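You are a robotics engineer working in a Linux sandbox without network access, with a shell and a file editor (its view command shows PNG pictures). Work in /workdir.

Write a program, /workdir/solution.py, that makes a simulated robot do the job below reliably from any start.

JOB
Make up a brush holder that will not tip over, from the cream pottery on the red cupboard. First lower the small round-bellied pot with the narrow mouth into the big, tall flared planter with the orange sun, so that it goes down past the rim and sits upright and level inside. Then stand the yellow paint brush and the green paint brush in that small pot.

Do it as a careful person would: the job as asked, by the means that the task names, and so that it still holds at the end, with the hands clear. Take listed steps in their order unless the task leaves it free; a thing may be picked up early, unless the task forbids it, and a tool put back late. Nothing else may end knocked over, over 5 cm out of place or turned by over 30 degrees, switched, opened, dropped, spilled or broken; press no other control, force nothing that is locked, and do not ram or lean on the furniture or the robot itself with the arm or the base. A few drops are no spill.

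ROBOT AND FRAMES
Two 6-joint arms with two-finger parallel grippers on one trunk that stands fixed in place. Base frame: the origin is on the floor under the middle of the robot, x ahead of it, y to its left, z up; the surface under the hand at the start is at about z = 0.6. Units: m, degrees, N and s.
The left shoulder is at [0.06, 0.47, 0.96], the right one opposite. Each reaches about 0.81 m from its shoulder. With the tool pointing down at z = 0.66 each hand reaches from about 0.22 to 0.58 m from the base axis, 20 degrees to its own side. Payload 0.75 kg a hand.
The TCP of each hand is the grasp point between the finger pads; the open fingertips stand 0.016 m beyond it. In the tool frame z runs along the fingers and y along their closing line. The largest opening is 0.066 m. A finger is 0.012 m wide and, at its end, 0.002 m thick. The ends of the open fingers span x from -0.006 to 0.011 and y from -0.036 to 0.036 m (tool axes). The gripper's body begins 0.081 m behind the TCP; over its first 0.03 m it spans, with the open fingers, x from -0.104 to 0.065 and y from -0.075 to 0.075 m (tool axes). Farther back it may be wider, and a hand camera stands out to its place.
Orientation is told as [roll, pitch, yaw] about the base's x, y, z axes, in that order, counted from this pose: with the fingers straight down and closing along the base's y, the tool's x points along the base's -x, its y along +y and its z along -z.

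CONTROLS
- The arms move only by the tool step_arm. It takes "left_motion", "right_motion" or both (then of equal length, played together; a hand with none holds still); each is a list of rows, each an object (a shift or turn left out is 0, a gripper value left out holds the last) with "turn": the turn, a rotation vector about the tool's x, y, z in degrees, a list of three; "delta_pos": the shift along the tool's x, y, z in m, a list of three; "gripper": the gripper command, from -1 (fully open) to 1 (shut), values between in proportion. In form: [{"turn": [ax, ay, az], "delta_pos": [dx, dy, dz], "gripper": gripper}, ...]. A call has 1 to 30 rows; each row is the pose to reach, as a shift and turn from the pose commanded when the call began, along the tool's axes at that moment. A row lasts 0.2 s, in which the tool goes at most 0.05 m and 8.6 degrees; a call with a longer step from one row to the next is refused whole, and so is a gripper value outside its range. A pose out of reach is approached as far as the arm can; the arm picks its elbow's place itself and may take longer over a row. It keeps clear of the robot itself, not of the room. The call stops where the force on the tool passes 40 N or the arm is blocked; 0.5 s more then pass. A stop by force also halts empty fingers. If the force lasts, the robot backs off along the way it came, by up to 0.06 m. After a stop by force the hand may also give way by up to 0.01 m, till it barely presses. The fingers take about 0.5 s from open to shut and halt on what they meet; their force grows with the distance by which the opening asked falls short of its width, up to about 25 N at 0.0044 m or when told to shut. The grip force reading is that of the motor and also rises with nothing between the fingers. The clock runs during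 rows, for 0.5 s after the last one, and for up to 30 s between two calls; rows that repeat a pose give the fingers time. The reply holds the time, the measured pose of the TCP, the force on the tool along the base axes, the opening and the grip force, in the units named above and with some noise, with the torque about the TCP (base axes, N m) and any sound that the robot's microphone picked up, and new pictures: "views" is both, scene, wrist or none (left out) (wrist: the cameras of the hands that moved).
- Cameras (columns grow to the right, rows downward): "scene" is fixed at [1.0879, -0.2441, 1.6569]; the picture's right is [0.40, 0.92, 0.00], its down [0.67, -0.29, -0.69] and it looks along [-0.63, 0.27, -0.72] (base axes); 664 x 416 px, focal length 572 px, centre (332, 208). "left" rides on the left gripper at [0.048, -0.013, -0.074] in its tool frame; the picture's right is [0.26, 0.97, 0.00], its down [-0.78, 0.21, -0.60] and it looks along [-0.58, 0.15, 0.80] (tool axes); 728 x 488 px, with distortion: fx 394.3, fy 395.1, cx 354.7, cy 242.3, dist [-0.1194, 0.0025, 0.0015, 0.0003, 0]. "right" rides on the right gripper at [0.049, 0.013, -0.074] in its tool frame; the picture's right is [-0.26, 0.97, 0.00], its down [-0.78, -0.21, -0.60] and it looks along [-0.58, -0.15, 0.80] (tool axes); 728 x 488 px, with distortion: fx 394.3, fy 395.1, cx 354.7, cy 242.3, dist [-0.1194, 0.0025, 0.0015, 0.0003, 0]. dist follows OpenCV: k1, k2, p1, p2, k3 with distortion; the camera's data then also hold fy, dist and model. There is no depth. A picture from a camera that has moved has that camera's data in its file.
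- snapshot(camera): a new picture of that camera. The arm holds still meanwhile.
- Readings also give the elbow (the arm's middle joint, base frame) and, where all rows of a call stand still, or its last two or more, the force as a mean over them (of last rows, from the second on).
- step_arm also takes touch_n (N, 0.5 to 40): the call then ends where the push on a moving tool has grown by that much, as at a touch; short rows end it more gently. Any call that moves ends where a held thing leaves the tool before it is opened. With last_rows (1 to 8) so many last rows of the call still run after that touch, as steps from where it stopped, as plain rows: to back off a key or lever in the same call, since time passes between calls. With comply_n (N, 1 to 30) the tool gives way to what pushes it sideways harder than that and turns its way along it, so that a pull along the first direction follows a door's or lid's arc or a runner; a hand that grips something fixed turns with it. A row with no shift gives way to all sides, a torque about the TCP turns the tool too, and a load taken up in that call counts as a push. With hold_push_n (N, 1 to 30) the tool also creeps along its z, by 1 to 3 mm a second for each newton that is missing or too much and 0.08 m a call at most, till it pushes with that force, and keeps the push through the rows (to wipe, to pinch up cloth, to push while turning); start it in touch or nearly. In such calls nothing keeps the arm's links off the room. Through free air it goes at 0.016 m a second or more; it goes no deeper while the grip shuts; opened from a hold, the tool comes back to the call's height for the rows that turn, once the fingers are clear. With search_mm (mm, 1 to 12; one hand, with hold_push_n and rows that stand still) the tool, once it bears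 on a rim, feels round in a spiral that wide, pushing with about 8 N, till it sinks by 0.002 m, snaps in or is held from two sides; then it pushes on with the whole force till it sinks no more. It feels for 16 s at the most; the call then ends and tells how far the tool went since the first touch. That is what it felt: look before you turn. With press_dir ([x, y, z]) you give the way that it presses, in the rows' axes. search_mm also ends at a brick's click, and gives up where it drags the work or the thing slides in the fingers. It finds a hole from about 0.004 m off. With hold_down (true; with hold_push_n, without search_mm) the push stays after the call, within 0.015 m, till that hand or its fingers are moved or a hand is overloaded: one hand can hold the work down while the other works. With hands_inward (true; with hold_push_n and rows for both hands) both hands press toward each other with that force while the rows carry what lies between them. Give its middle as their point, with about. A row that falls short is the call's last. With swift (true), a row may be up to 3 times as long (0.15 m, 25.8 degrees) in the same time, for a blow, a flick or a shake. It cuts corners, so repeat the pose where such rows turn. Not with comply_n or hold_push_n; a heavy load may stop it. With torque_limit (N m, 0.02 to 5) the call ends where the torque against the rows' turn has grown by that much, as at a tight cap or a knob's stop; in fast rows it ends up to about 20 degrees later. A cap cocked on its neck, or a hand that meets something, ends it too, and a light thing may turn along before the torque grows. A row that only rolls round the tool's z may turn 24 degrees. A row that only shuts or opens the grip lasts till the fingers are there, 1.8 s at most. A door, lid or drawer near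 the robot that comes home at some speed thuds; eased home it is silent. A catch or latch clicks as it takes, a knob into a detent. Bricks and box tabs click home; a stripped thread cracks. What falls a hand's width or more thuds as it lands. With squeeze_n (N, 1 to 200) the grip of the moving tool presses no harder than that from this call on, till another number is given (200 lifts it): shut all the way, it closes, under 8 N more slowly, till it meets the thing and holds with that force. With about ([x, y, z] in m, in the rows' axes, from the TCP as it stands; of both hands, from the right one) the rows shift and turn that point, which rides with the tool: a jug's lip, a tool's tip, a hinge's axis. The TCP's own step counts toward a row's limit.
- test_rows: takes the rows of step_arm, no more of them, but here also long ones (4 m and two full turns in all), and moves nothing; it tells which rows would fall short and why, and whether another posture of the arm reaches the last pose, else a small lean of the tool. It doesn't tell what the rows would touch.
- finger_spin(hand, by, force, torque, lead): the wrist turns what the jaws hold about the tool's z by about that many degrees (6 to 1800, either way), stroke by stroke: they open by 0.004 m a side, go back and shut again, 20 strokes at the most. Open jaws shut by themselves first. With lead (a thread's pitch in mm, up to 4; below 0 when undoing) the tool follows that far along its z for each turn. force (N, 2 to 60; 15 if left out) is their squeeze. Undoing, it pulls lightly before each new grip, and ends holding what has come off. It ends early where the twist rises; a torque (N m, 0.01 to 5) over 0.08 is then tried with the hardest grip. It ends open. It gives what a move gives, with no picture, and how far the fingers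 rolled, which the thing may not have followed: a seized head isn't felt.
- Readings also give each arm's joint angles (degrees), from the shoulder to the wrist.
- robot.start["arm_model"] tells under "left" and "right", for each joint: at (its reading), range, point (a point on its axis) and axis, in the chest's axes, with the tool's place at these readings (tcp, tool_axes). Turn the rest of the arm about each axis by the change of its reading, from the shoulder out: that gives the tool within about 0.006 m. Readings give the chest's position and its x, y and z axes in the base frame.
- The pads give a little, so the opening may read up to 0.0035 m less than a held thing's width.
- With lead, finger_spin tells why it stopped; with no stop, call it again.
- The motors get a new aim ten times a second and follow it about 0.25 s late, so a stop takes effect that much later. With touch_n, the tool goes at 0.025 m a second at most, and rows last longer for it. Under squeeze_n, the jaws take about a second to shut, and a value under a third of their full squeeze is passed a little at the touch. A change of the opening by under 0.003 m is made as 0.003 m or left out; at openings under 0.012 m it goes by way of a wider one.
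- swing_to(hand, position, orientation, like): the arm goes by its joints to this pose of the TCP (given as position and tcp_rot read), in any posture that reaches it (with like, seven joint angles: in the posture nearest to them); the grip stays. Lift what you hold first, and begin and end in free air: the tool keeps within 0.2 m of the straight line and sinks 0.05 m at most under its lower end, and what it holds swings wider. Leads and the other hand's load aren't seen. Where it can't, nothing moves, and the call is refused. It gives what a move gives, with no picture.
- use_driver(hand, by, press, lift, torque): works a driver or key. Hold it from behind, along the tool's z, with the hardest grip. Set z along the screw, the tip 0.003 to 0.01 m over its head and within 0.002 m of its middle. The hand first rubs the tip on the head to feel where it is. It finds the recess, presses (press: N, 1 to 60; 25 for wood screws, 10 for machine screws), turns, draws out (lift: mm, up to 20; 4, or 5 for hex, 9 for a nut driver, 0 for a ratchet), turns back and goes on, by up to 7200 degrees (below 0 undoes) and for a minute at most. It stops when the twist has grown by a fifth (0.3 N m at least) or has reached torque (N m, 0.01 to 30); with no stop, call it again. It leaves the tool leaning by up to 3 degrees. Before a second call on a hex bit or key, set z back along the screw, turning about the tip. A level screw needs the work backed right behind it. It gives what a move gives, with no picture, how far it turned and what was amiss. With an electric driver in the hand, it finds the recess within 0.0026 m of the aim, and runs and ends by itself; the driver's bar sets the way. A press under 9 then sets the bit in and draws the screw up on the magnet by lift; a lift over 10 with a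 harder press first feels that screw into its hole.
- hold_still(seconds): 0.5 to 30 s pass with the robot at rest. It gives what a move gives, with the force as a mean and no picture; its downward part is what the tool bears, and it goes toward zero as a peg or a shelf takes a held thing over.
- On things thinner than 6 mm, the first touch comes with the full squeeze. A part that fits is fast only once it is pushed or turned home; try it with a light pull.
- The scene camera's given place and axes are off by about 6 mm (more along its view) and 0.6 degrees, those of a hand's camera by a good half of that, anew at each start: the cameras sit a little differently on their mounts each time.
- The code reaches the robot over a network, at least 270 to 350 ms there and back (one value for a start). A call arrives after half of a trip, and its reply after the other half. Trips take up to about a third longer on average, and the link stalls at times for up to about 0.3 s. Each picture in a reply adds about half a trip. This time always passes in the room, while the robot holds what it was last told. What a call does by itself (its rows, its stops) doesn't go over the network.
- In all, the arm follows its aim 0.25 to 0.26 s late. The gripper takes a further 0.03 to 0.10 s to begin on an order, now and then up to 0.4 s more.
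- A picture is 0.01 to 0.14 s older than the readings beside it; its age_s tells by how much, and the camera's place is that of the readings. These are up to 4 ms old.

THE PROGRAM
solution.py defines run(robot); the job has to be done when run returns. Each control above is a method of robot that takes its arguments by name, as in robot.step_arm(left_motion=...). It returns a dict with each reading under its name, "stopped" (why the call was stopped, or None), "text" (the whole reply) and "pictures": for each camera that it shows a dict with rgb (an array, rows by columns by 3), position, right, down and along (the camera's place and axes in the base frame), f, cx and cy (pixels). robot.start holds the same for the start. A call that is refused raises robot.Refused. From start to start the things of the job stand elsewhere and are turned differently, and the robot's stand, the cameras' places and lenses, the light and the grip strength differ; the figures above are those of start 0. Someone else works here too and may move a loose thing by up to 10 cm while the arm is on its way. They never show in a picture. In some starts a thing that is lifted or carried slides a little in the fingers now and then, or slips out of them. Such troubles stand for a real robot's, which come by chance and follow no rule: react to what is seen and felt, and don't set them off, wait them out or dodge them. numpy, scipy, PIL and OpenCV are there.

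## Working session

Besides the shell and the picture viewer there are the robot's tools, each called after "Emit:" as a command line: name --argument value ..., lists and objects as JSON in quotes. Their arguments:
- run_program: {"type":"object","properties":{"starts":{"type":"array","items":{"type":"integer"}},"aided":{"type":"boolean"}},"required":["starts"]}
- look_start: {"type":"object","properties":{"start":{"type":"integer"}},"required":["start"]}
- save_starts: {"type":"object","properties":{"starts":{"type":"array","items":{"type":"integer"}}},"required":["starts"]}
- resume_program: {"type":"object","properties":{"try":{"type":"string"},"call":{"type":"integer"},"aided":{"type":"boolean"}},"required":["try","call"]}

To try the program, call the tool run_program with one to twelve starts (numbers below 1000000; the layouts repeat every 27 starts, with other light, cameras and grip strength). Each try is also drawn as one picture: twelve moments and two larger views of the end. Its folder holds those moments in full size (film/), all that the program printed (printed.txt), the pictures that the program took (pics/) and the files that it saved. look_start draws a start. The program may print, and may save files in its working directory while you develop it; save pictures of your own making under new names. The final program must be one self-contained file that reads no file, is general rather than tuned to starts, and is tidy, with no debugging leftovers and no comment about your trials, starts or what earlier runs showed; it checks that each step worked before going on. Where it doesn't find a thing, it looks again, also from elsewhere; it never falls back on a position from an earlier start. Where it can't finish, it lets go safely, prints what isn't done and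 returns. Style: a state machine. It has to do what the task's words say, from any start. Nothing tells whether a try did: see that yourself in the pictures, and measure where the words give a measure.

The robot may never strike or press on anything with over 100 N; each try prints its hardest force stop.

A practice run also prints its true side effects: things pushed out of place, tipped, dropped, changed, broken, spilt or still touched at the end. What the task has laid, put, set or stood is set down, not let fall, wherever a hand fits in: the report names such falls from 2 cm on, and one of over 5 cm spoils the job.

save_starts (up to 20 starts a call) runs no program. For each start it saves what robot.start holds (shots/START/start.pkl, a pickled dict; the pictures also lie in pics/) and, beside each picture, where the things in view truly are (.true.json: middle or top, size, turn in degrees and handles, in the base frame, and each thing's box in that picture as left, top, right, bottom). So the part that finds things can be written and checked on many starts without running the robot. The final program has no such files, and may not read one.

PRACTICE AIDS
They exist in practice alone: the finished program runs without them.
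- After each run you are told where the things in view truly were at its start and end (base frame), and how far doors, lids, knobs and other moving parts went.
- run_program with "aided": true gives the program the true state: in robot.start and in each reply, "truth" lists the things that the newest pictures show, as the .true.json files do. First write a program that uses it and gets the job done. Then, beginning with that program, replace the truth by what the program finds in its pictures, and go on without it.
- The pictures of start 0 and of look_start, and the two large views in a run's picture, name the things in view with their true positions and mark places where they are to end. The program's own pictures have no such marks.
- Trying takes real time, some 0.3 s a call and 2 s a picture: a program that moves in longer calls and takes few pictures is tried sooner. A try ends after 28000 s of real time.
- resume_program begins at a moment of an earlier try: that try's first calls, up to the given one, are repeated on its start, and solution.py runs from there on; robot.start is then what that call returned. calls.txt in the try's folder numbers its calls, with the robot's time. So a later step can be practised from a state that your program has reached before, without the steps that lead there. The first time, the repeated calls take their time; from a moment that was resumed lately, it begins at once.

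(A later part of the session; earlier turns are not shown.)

```bash
cd /workdir && ls && wc -l src/*.py && diff -r src old/src_v10
```

```text
__pycache__
all.py
build.sh
e.py
e1.py
e2.py
e3.py
e4.py
e5.py
ed.py
endm.py
fitfinger.py
fitshape.py
h1.txt
h2.txt
h3.txt
h4.txt
hb.sh
heads.pkl
held_eps.pkl
held_looks0.pkl
held_looks1.pkl
held_new.txt
held_old.txt
laytop.py
lib.py
logm.py
m0.png
m1.png
m2.png
mk_hang.py
mk_held.py
mk_held2.py
ml.png
mont.py
mr.png
o0.txt
o1.txt
old
paths.pkl
pics
probe.py
runs
s1.txt
s2.txt
s3.txt
s4.txt
sb.sh
shape.pkl
shots
solution.py
src
start0
summ.py
syn0.txt
syn1.txt
t.png
t0.png
t1.png
t1.py
t2.png
t2.py
t3.py
t_621.py
t_702.py
t_astray.py
t_back.py
t_beam.py
t_far.py
t_fin.py
t_gf.py
t_goal.py
t_gone.py
t_head.py
t_held.py
t_log.py
t_mis2.py
t_misfit.py
t_moves.py
t_noway.py
t_p444.py
t_p444b.py
t_p444c.py
t_p444d.py
t_p444e.py
t_path.py
t_paths.py
t_pitch.py
t_plan.py
t_scene.py
t_show.py
t_stand.py
t_swivel.py
t_swv.py
t_syn.py
t_tip.py
t_tip2.py
t_tipdata.py
t_tipplan.py
tip.pkl
topview.py
tr.sh
u1.txt
u2.txt
vm.py
x_grip.py
x_h5.py
x_h6.py
x_held.py
x_held2.py
x_held3.py
x_held4.py
x_stress.py
xm.py
   156 src/a_kin.py
    89 src/b_view.py
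   273 src/c_things.py
   325 src/d_world.py
   407 src/e_find.py
   218 src/f_space.py
   356 src/g_plan.py
   149 src/h_arm.py
   536 src/i_job.py
   122 src/z_dev.py
  2631 total
diff -r src/c_things.py old/src_v10/c_things.py
11d10
< PINCH = np.array([0.003, 0, 0.013])    # where the fingertips hold a brush, in the tool frame
diff -r src/e_find.py old/src_v10/e_find.py
289,325d288
< def held_scores(world, view, brush, poses):
<     """How well a picture shows the handle of a held brush, its two ends and, from close by, the bristles' point."""
<     window = np.array([-7, -4, -2.5, -1, 1, 2.5, 4, 7]) / 1000
<     s = np.r_[brush.STATIONS, window, brush.HANDLE + window, brush.LENGTH + window, np.linspace(0.158, 0.17, 4)]
<     seen, radii = world.camera(view).inv() @ poses, brush.thickness(s)
<     to_camera = (seen.R @ unit(seen.inv().p * [1, 1, 0])[..., None])[:, None, :, 0]
<     ahead = seen.apply(s[:, None] * UP) + (radii * (np.abs(s - brush.HANDLE) < 0.02))[:, None] * to_camera
<     u, scale = view.pixels(ahead), view.f[0] / np.maximum(ahead[..., 2], 0.03)
<     at, aside = view.across(u, unit(u[:, 15:16] - u[:, :1])[..., ::-1] * [1, -1]), 2 + (1.7 * radii + 0.001) * scale
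<     core = np.max([at(brush.name, k * scale) for k in (-0.001, 0, 0.001)], 0)
<     handle = ramp(core - np.maximum(at(brush.name, aside), at(brush.name, -aside)), 0.015, 0.08) * ramp(core, 0.35, 0.5)
<     foot = handle[:, 16:24] @ np.sign(window) / 8 * (1 - at("dark", 0)[:, 16:20].max(1))
<     scores = 1.5 * handle[:, :16].mean(1) + foot - handle[:, 24:32] @ np.sign(window) / 8
<     if view.camera != brush.hand:
<         return scores
<     darkest = np.min([at("shade", k * scale) for k in (-0.001, 0, 0.001)], 0)
<     bristles = ramp(np.minimum(at("shade", aside), at("shade", -aside)) - darkest, 0.5, 1.5)
<     return scores + 0.3 * bristles[:, 40:].mean(1) - bristles[:, 32:40] @ np.sign(window) / 8
< 
< 
< def follow_swivel(world, views, brush):
<     """Finds a held brush anew if it has swivelled between the pads farther than the filter can follow."""
<     pose = world.local(brush)
<     turn, slide, across = grid(np.arange(-30, 31, 2) * DEG, np.arange(-9, 10) * 0.002, np.arange(-5, 6) * 0.002)
<     R, station = axis_rot(1, np.arctan2(pose.axis[0], pose.axis[2]) + turn), (PINCH - pose.p) @ pose.axis + slide
<     poses = Pose(PINCH + across[:, None] * R[..., 0] - station[:, None] * R[..., 2], R)
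<     scores = sum(held_scores(world, view, brush, world.tool(brush.hand) @ poses) for view in views)
<     scores -= 0.1 * (turn / (15 * DEG)) ** 2 + 0.04 * (slide / 0.01) ** 2 + 0.04 * (across / 0.006) ** 2
<     DEBUG.append((scores.max() - scores[np.abs(turn) < 5 * DEG].max(), turn[scores.argmax()] / DEG, scores.max()))
<     if scores.max() > scores[np.abs(turn) < 5 * DEG].max() + 0.2:
<         world.put(brush, poses[scores.argmax()], [0.002, 0.0005, 0.002], np.array([1, 2, 1]) * DEG, brush.hand,
<                   pivot=PINCH)
< 
< 
< DEBUG = []
< 
< 
diff -r src/i_job.py old/src_v10/i_job.py
89,93d88
<     def aims_amiss(self, planned, share):
<         """Whether the last look has moved the tool pose for this share of the way up far from the planned one."""
<         now = self.goal_tool(share)
<         return length(now.p - planned.p) > 0.02 or length(rotvec(now.R @ planned.R.T)) > 6 * DEG
< 
99,100d93
<         if self.held() in self.brushes and self.world.where(self.held()).p[2] > TOP + self.pot.height:
<             follow_swivel(self.world, views, self.held())
423c416,417
<         if self.aims_amiss(planned, 1):
---
>         above = self.goal_tool(1)
>         if length(above.p - planned.p) > 0.02 or length(rotvec(above.R @ planned.R.T)) > 6 * DEG:
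425c419
<         self.arms[hand].trim(self.goal_tool(1), 0.005)
---
>         self.arms[hand].trim(above, 0.005)
436,437d429
<             if not is_pottery(thing) and self.aims_amiss(halfway, 0.7):
<                 return self.lift
```

```bash
cd /workdir && cat src/i_job.py
```

```text
# ---------------------------------------------------------------- the job as a state machine

MAX_SETBACKS, MAX_PLANS = 16, 28
HELD_WIDTH = (0.001, 0.011)        # openings at which the fingers hold a wall or a handle
LEVEL = 10 * DEG                   # a pot that stands on its base is seen to lean less than this
HARD_PLAN = 8                      # a plan that costs more is a reason to make room
TASKS = {"pot": "the small pot does not sit level in the planter",
         "yellow": "the yellow brush does not stand in the pot",
         "green": "the green brush does not stand in the pot"}


class Job:
    """Each state is a method that does one step, checks it and returns the next state."""

    def __init__(self, robot):
        self.robot, self.world = robot, World()
        for hand in HANDS:
            self.world.note_reading(hand, read_arm(hand, robot.start))
        self.arms = {hand: Arm(robot, self.world, hand) for hand in HANDS}
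        self.pot, self.planter = self.world.things["pot"], self.world.things["planter"]
        self.order = [self.world.things[name] for name in TASKS]
        self.brushes = self.order[1:]
        self.eye = np.array(robot.start["pictures"]["scene"]["position"])
        self.parked, self.moving = set(), HANDS[0]
        self.looks = dict.fromkeys(HANDS, 0)                    # pictures that tied each hand to the room
        self.plans = dict.fromkeys(self.order, 0)
        self.failed = {thing: [] for thing in self.world.things.values()}
        self.misfits = {thing: [] for thing in self.order}
        self.slid = np.zeros(3)                                 # how far the planter has been slid
        self.setbacks = self.seatings = self.carries = 0
        self.plan = self.goal = self.wanted = self.last_state = None

    def run(self):
        state = self.survey
        while state:
            try:
                self.last_state, state = state, state()
            except (Setback, ArithmeticError, LookupError, ValueError) as setback:
                print("Setback:", setback)
                self.setbacks += 1
                state = self.recover if self.setbacks < MAX_SETBACKS else self.give_up

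    # what is known

    def is_done(self, thing):
        if thing.inside is not goal_vessel(self.world, thing):
            return False
        pose = self.world.where(thing)
        return thing is not self.pot or tilt(pose) < LEVEL and pose.p[2] < TOP + FLOOR + 0.006

    def to_do(self):
        """The things still to be dealt with. A pot that will not get more level is left as it is."""
        settled = self.pot.inside and (self.seatings > 2 or len(self.world.contents(self.planter)) > 1)
        left = [t for t in self.order if not self.is_done(t) and not (t is self.pot and settled)]
        if self.pot in left and self.plans[self.pot] >= MAX_PLANS:
            return []
        return [t for t in left if self.plans[t] < MAX_PLANS]

    def missing(self):
        return self.world.back is None or not all(t.known for t in (self.planter, self.pot, self.wanted))

    def held(self):
        return next((t for t in self.order if t.hand), None)

    def grips_something(self, hand):
        return HELD_WIDTH[0] < self.arms[hand].width < HELD_WIDTH[1]

    def grip_pose(self):
        thing = self.plan.thing
        return resting(thing, self.world.where(thing)) @ spun(self.plan.spin) @ self.plan.grip

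    def goal_origin(self):
        """What `self.goal` is counted from: a goal in a vessel moves with the estimate of that vessel."""
        if self.plan.relay is not None:
            return np.zeros(3)
        vessel = goal_vessel(self.world, self.plan.thing)
        if not vessel.known:
            raise Setback(f"{vessel} is no longer where it was")
        return self.world.where(vessel).p

    def goal_tool(self, share=0.0):
        """The tool pose that has the held thing at its goal, or this share of the way up from it."""
        thing, goal = self.plan.thing, self.goal.shifted(self.goal_origin())
        rise = goal_rise(self.world, thing, goal) if self.plan.relay is None else 0.03 * UP
        return goal.shifted(share * rise) @ self.world.local(thing).inv()

    def aims_amiss(self, planned, share):
        """Whether the last look has moved the tool pose for this share of the way up far from the planned one."""
        now = self.goal_tool(share)
        return length(now.p - planned.p) > 0.02 or length(rotvec(now.R @ planned.R.T)) > 6 * DEG

    # looking and going places

    def take_in(self, pictures):
        """Feeds pictures to the estimate and returns their views, that of the scene first."""
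        views = [View(name, pictures[name], self.world.readings) for name in ("scene",) + HANDS if name in pictures]
        if self.held() in self.brushes and self.world.where(self.held()).p[2] > TOP + self.pot.height:
            follow_swivel(self.world, views, self.held())
        for view in views:
            observe(self.world, view)
            if view.camera != "scene" and view.matches() > 60:
                self.looks[view.camera] += 1
        return views

    def look(self, hand, scene=True):
        if self.held():
            self.world.allow_slide(self.held())
        pictures = self.arms[hand].rest(views="both" if scene else "wrist")["pictures"]
        if self.held() and not self.grips_something(self.held().hand):
            raise Setback(f"{self.held()} is no longer in the hand")
        return self.take_in({name: p for name, p in pictures.items() if name in ("scene", hand)})

    def park(self, hand):
        if hand in self.parked:
            return
        self.moving = hand
        for q in choose_park(self.world, hand, self.eye):
            if self.arms[hand].travel(q):
                return self.parked.add(hand)
        raise Setback(f"no place to park the {hand} arm")

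    def look_clear(self):
        """Takes a picture of the scene with both arms parked, and corrects what they had hidden before."""
        for hand in HANDS:
            self.park(hand)
        view = self.take_in(self.robot.snapshot(camera="scene")["pictures"])[0]
        find_back(self.world, view)
        mistaken = mistaken_vessels(self.world, view) if self.world.back else []
        for vessel in mistaken:
            self.world.forget(vessel)
        if mistaken:
            observe(self.world, view)

    def travel(self, hand, q, width=None):
        """Gets the other arm out of the way and goes to a true joint vector; tells whether there was a path."""
        self.park(other_hand(hand))
        self.parked.discard(hand)
        self.moving, thing = hand, self.held()
        return self.arms[hand].travel(q, width, thing and (thing, self.world.local(thing)))

    def face(self, hand, targets, steep=False, avoid=()):
        """Points a hand's camera at the targets; tells whether that could be done."""
        self.park(other_hand(hand))
        q = choose_view(self.world, hand, targets, steep, avoid)
        return q is not None and self.travel(hand, q, FULL_OPEN)

    def look_round(self, centre, size):
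        """Yields the views so far as the cameras look down on a place from up to three sides."""
        targets, scene, views = centre + size * heading(np.arange(4) * np.pi / 2), [], []
        first = min(HANDS, key=lambda hand: length(SHOULDER[hand] - centre) - 0.2 * (hand == self.moving))
        for hand in [first, first, other_hand(first), other_hand(first), first]:
            if len(views) < 3 and self.face(hand, targets, True, [view.fitted.p for view in views]):
                *scene, view = self.look(hand)
                views.append(view)
                yield scene + views

    def look_into(self, vessel):
        """Finds anew what is in a vessel, and looks whether a missing brush has come to rest at it."""
        world, witnesses = self.world, {}
        brushes = [t for t in self.brushes if not t.known or t in world.contents(vessel)]
        for views in self.look_round(world.where(vessel).p + 0.12 * UP, 0.07):
            fits, count = views[-1].matched.get("pot", (0, 0))
            if self.pot.inside is vessel and fits < 0.55 * count:
                world.forget(self.pot)
                observe(world, views[-1])
            if not vessel.known:
                return
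            witnesses = {t: locate_brush(world, views, t, vessel) for t in brushes if t.inside or not t.known}
            settled = vessel is not self.planter or self.is_done(self.pot)
            if len(views) > 2 and settled and all(count > 1 for count in witnesses.values()):
                break
        for brush, count in witnesses.items():
            if not count:
                world.forget(brush)

    def back_off(self, hand):
        """Leaves whatever the hand is close to, by the straight way that has most room."""
        arm, space = self.arms[hand], Space(self.world, hand)
        ways = unit([UP, UP - arm.tool.axis, -arm.tool.axis])
        q = inverse(hand, arm.tool.shifted(ways[:, None] * np.linspace(0.01, 0.06, 6)[:, None]))
        room = np.minimum(space.clearance(np.nan_to_num(q), arm.width), 0.03).mean(1)
        room[space.slack(q)[:, -1].min(1) < -2 * DEG] = -1
        if room.max() > -1 and space.clearance(self.world.joints(hand), arm.width) < 0.04:
            arm.line(arm.tool.shifted(0.06 * ways[room.argmax()]))

    def press_down(self, hand, target):
        """Sinks onto a tool pose in which the fingertips or the load meet what is under them."""
        arm = self.arms[hand]
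        arm.line(target.shifted(0.01 * UP), 0.012)
        arm.trim(target.shifted(0.01 * UP), 0.003)
        arm.line(target.shifted(-0.003 * UP), 0.006, free=False)

    # states

    def survey(self):
        self.take_in(self.robot.start["pictures"])
        for hand in HANDS:
            self.arms[hand].resync()
        self.look_clear()
        return self.decide

    def decide(self):
        if self.world.upset and self.pot.inside:
            return self.inspect
        to_do = self.to_do()
        if not to_do:
            return self.finish
        thing = self.wanted = self.pot if self.pot in to_do else min(to_do, key=lambda t: self.plans[t] // 7)
        self.plans[thing] += 1
        if self.missing():
            return self.search
        if thing is self.pot and self.world.upset:
            return self.examine
        self.plan = choose_plan(self.world, thing, self.failed[thing], self.misfits[thing])
        seen_enough = self.looks[self.plan.hand] > 1 if self.plan else self.last_state == self.look_again
        if not seen_enough:
            return self.look_again
        if self.plan is None or self.plan.cost > HARD_PLAN:
            others = [t for t in to_do if t is not thing and t.known]
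            self.plan = choose_slide(self.world, [thing] + others, self.slid) or self.plan
        if self.plan is None:
            print(f"No way is seen to get {thing} to its place")
            self.plans[thing] += 6
            return self.decide
        return self.approach

    def look_again(self):
        """Looks at the wanted thing with the hand that is to take it; with no plan, at the whole top first."""
        targets = self.world.where(self.wanted).apply(self.wanted.spheres()[0][::5])
        hand = self.plan.hand if self.plan else nearest_hands(targets.mean(0))[0]
        if self.plan is None:
            self.look_clear()
        self.looks[hand] += 1
        if self.face(hand, targets):
            self.look(hand)
        return self.decide

    def search(self):
        """Looks for what is missing: with the arms out of the way, into the planter, then all along the top."""
        self.world.upset |= not self.pot.known
        self.look_clear()
        for hand in HANDS:
            if self.missing():
                self.look(hand, scene=False)
        stops = []
        if self.planter.known:
            stops.append(self.world.where(self.planter).apply(self.planter.rings[-1, ::8]))
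        if self.world.back is not None:
            normal, offset = self.world.back
            middle = (offset - TOP_DEPTH / 2) * normal + TOP * UP
            along = np.cross(UP, normal)
            patch = middle - 0.45 * normal[1] * along + 0.06 * heading(np.arange(3) * 2 * np.pi / 3)
            stops += [patch + side * along + depth * normal for side in (0, 0.2, -0.2, 0.4, -0.4)
                      for depth in (0.09, -0.09)]
        for targets in stops:
            if not self.missing():
                return self.decide
            for hand in nearest_hands(targets.mean(0)):
                if self.face(hand, targets):
                    self.look(hand)
                    break
        for vessel in self.world.vessels():
            if self.missing() and self.wanted in self.brushes and vessel.known and vessel.on_top:
                self.look_into(vessel)
        if self.missing():
            print(f"What is needed for {self.wanted} was not found")
            self.plans[self.wanted] += MAX_PLANS // 2
        return self.decide

    def examine(self):
        """Looks at the pot from two places above it, to tell whether it still stands upright."""
        spot, views = self.world.middle(self.pot), []
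        for views in self.look_round(spot, 0.05):
            if len(views) > 2:
                break
        score, pose = find_attitude(self.world, views[1:] or self.look(self.moving), spot)
        self.world.forget(self.pot)
        if score > 0.25:
            self.world.upset = False
            self.world.put_on_top(self.pot, pose, 0.004)
            self.look(self.moving)
        return self.decide

    def approach(self):
        hand, thing = self.plan.hand, self.plan.thing
        planned, start = self.grip_pose(), self.world.where(thing).p
        if not self.travel(hand, inverse(hand, hover(thing, planned)), opening(thing)):
            self.failed[thing].append((hand, planned))
            return self.decide
        self.world.loosen(thing, [0.002, 0.002, 0])
        view = self.look(hand)[-1]
        if thing.on_top and thing.known and self.world.evidence(view, thing)[0] < 0.1:
            self.world.forget(thing)
        if not thing.known or length(self.grip_pose().p - planned.p) > 0.015:
            return self.decide
        if not np.isfinite(Space(self.world, hand).cost(top_stages(thing, self.grip_pose()[None]), -0.002)[0]):
            return self.decide
        if thing is self.planter:
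            self.plan = self.plan._replace(relay=self.plan.relay.shifted(self.world.where(thing).p - start))
        self.arms[hand].trim(hover(thing, self.grip_pose()), 0.005)
        return self.push if self.plan.push else self.grasp

    def push(self):
        """Tips the fallen pot back onto its base by the top of its rim."""
        arm, target = self.arms[self.plan.hand], self.grip_pose()
        way, upright = righting_stroke(self.world.where(self.pot))
        self.misfits[self.pot].append(self.plan)
        arm.line(target, 0.012, POT_LOOSE)
        arm.trim(target)
        self.world.upset = True
        for point in way[1:]:
            arm.line(Pose(point, target.R), 0.005, free=False)
        self.world.put_on_top(self.pot, upright, 0.01)
        arm.line(hover(self.pot, arm.tool))
        return self.decide

    def grasp(self):
        hand, thing = self.plan.hand, self.plan.thing
        arm, target = self.arms[hand], self.grip_pose()
        self.failed[thing].append((hand, target))
        dip = lies_flat(thing) * abs(target.R[2, 1]) * (arm.width - 0.008) / 2    # the lower fingertip lands first
        if lies_flat(thing):
            target = target.shifted(0.0045 * target.R[2, 1] * target.R[:, 1] * [1, 1, 0])   # and is to touch it first
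            self.press_down(hand, target.shifted(dip * UP))
        else:
            arm.line(target, 0.012)
            arm.trim(target)
        self.look(hand, scene=False)
        if not thing.known or length(self.grip_pose().p - arm.tool.p) > 0.014:
            raise Setback(f"{thing} is not between the fingers")
        if dip > 0.001:
            arm.scoop(target.shifted(-0.003 * UP))
        else:
            arm.shut()
        if not self.grips_something(hand):
            raise Setback(f"the fingers missed {thing}")
        if thing is self.planter:
            return self.slide
        miss = (arm.tool.inv() @ self.grip_pose()).p * [1, 0, 1]
        held = (spun(self.plan.spin if is_pottery(thing) else 0) @ self.plan.grip).inv().shifted(miss)
        turn = np.array([7, 1, 4] if is_pottery(thing) else [1, 4, 1]) * DEG
        self.world.put(thing, held, [0.001] * 3, turn, hand, pivot=np.zeros(3))
        self.carries = 0
        return self.lift

    def slide(self):
        """Draws the planter along the top, with the gripped side eased up so that it trails and cannot trip."""
        arm, start = self.arms[self.plan.hand], self.world.where(self.planter).p
        tool, shift = arm.tool, (self.plan.relay.p - start) * [1, 1, 0]
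        ease = 0.003 * UP if (tool.p - start) @ shift > 0 else 0
        self.slid += shift
        arm.line(tool.shifted(shift + ease), 0.004, free=False)
        arm.line(tool.shifted(shift), 0.004, free=False)
        moved = (arm.tool.p - tool.p) * [1, 1, 0]
        self.slid += moved - shift
        arm.rest(POT_OPEN, rows=2)
        self.world.put_on_top(self.planter, self.world.where(self.planter).shifted(moved), 0.004)
        for thing in self.world.contents(self.planter):
            self.world.put_inside(thing, self.world.where(thing).shifted(moved), thing.inside)
        arm.line(hover(self.planter, arm.tool))
        self.failed[self.planter].pop()
        return self.inspect

    def lift(self):
        thing, hand = self.held(), self.held().hand
        arm, pose = self.arms[hand], self.world.where(thing)
        low, rise = min(pose.p, pose.p + thing.height * pose.axis, key=lambda end: end[2]), 0.75 * way_up(arm.tool)
        for vessel in self.world.vessels():
            if vessel.on_top and length((low - self.world.where(vessel).p)[:2]) < vessel.radius:
                rise = max(TOP + vessel.height + 0.022 - low[2], 0.01) * UP
        if self.world.beyond_lost(low) < 0.02:
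            rise = (TOP + Brush.LENGTH + 0.03 - low[2]) * UP
        arm.line(arm.tool.shifted(rise), 0.012)
        if not is_pottery(thing):
            arm.firm_up()
        colour, bare, _ = self.world.evidence(self.look(hand)[-1], thing)
        if bare > 0.3 and bare > colour:
            raise Setback(f"{thing} is not seen in the hand")
        return self.carry

    def choose_goal(self):
        """Picks the end pose that suits the grip as it now is; failing that, a place on the top."""
        thing, hand = self.held(), self.held().hand
        space, grip = Space(self.world, hand), self.world.local(thing).inv()[None]

        def best(poses, costs):
            costs = costs + 0.5 * length((inverse(hand, poses @ grip) - self.world.joints(hand)) * REACH)
            order = cheapest(np.nan_to_num(costs.ravel(), nan=np.inf, posinf=np.inf), 1)
            return poses[np.unravel_index(order[0], costs.shape)] if len(order) else None

        def best_on_top(spots, costs):
            costs = top_costs(space, thing, spots, grip)[:, 0] + costs[:, None]
            return best(spots[:, None] @ spun(spins(thing)[0]), costs)

        goal, relay = None, self.plan.relay
        if self.carries <= 3 and relay is None and goal_vessel(self.world, thing).known:
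            poses, costs = goal_poses(self.world, thing)
            goal = best(poses, costs + goal_costs(space, thing, poses, grip)[0])
        elif self.carries <= 3 and relay is not None and room_on_top(self.world, thing, relay[None])[0] > 0:
            goal = best_on_top(relay[None], np.zeros(1))
        if goal is None:
            spots, costs = free_spots(self.world, thing)
            goal = best_on_top(spots, costs + 0.5 * self.world.random.random(len(costs)))
            if goal is None:
                raise Setback(f"no place is seen for {thing}")
            if relay is None:
                self.misfits[thing].append(self.plan)
            self.plan = self.plan._replace(relay=resting(thing, goal))
        self.goal = goal.shifted(-self.goal_origin())

    def carry(self):
        thing, hand = self.held(), self.held().hand
        self.carries += 1
        if self.carries > 7:
            raise Setback(f"{thing} cannot be brought anywhere")
        self.choose_goal()
        planned = self.goal_tool(1)
        if not self.travel(hand, inverse(hand, planned)):
            return self.carry
        self.look(hand)
        if self.aims_amiss(planned, 1):
            return self.carry
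        self.arms[hand].trim(self.goal_tool(1), 0.005)
        return self.lower

    def lower(self):
        thing, hand = self.held(), self.held().hand
        arm = self.arms[hand]
        if self.plan.relay is None:
            halfway = self.goal_tool(0.5 if is_pottery(thing) else 0.7)
            arm.line(halfway)
            arm.trim(halfway)
            self.look(hand)
            if not is_pottery(thing) and self.aims_amiss(halfway, 0.7):
                return self.lift
        bears_on_it = is_pottery(thing) or self.plan.relay is not None
        if bears_on_it:
            self.press_down(hand, self.goal_tool())
        else:
            arm.line(self.goal_tool(), 0.01, free=False)
        for _ in range(2):
            self.look(hand, scene=not bears_on_it)
            off = self.world.where(thing).p - self.goal.p - self.goal_origin()
            if off[2] < (0.004 if bears_on_it else 0.008) and length(off[:2]) < 0.015:
                return self.release
            if off[2] > 0.015 or length(off[:2]) >= 0.015:
                break
            arm.line(self.goal_tool().shifted(-0.004 * UP), 0.005, free=False)
        if off[2] < 0.008 and length(off[:2]) < 0.015:
            return self.release
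        raise Setback(f"{thing} does not go down to its place")

    def release(self):
        thing, hand = self.held(), self.held().hand
        arm, pose = self.arms[hand], self.world.where(thing)
        if self.plan.relay is not None:
            self.world.put_on_top(thing, pose, 0.004)
            arm.rest(POT_OPEN if is_pottery(thing) else POT_LOOSE, rows=2)
            arm.line(hover(thing, arm.tool))
            self.failed[thing].pop()
            self.look(hand)
            return self.decide
        if is_pottery(thing):
            upright = Pose(pose.p * [1, 1, 0] + (TOP + FLOOR) * UP, rot(np.cross(pose.axis, UP)) @ pose.R)
            self.world.put_inside(thing, upright, self.planter)
            self.seatings += 1
            arm.rest(POT_LOOSE, rows=2)
            arm.line(backed(arm.tool, 0.03))
            arm.line(arm.tool.shifted(0.04 * UP))
        else:
            self.world.put_inside(thing, pose, self.pot)
            arm.rest(BRUSH_OPEN, rows=2)
            arm.line(backed(arm.tool, 0.06))
        return self.inspect

    def inspect(self):
        """Checks what the planter now holds."""
        self.world.upset &= not self.pot.inside
        if self.planter.known:
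            self.look_into(self.planter)
        return self.decide

    def recover(self):
        """Goes on with what is still in the hand; else lets go, backs off and looks afresh."""
        hand, thing = self.moving, self.held()
        arm = self.arms[hand]
        if thing and self.grips_something(hand) and self.carries <= 7:
            self.carries += 1
            return self.lift
        self.world.upset = True
        if thing:
            self.let_go()
        elif arm.width < POT_LOOSE:
            arm.rest(POT_LOOSE, rows=2)
        with suppress(Setback):
            self.back_off(hand)
        self.look(hand)
        return self.decide

    def let_go(self):
        """Lowers what is held straight down until it bears on something, and opens the hand."""
        thing = self.held()
        arm = self.arms[thing.hand]
        lowest = self.world.where(thing).apply(thing.spheres()[0])[:, 2].min() - 0.01
        self.world.forget(thing)
        if self.grips_something(arm.hand):
            with suppress(Setback):
                arm.line(arm.tool.shifted((TOP - lowest) * UP), 0.008, free=False, touch_n=10)
        arm.rest(POT_OPEN, rows=2)

    def finish(self):
        self.look_clear()
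        return self.decide if self.to_do() else self.report

    def give_up(self):
        with suppress(Setback, ArithmeticError, LookupError, ValueError):
            if self.held():
                self.let_go()
            self.arms[self.moving].rest(max(self.arms[self.moving].width, POT_LOOSE))
            self.back_off(self.moving)
            for hand in HANDS:
                self.park(hand)
        return self.report

    def report(self):
        undone = [TASKS[thing.name] for thing in self.order if not self.is_done(thing)]
        if undone:
            print("Not done:", "; ".join(undone))
        else:
            print("Done: the pot sits in the planter and both brushes stand in it")


def run(robot):
    Job(robot).run()
```

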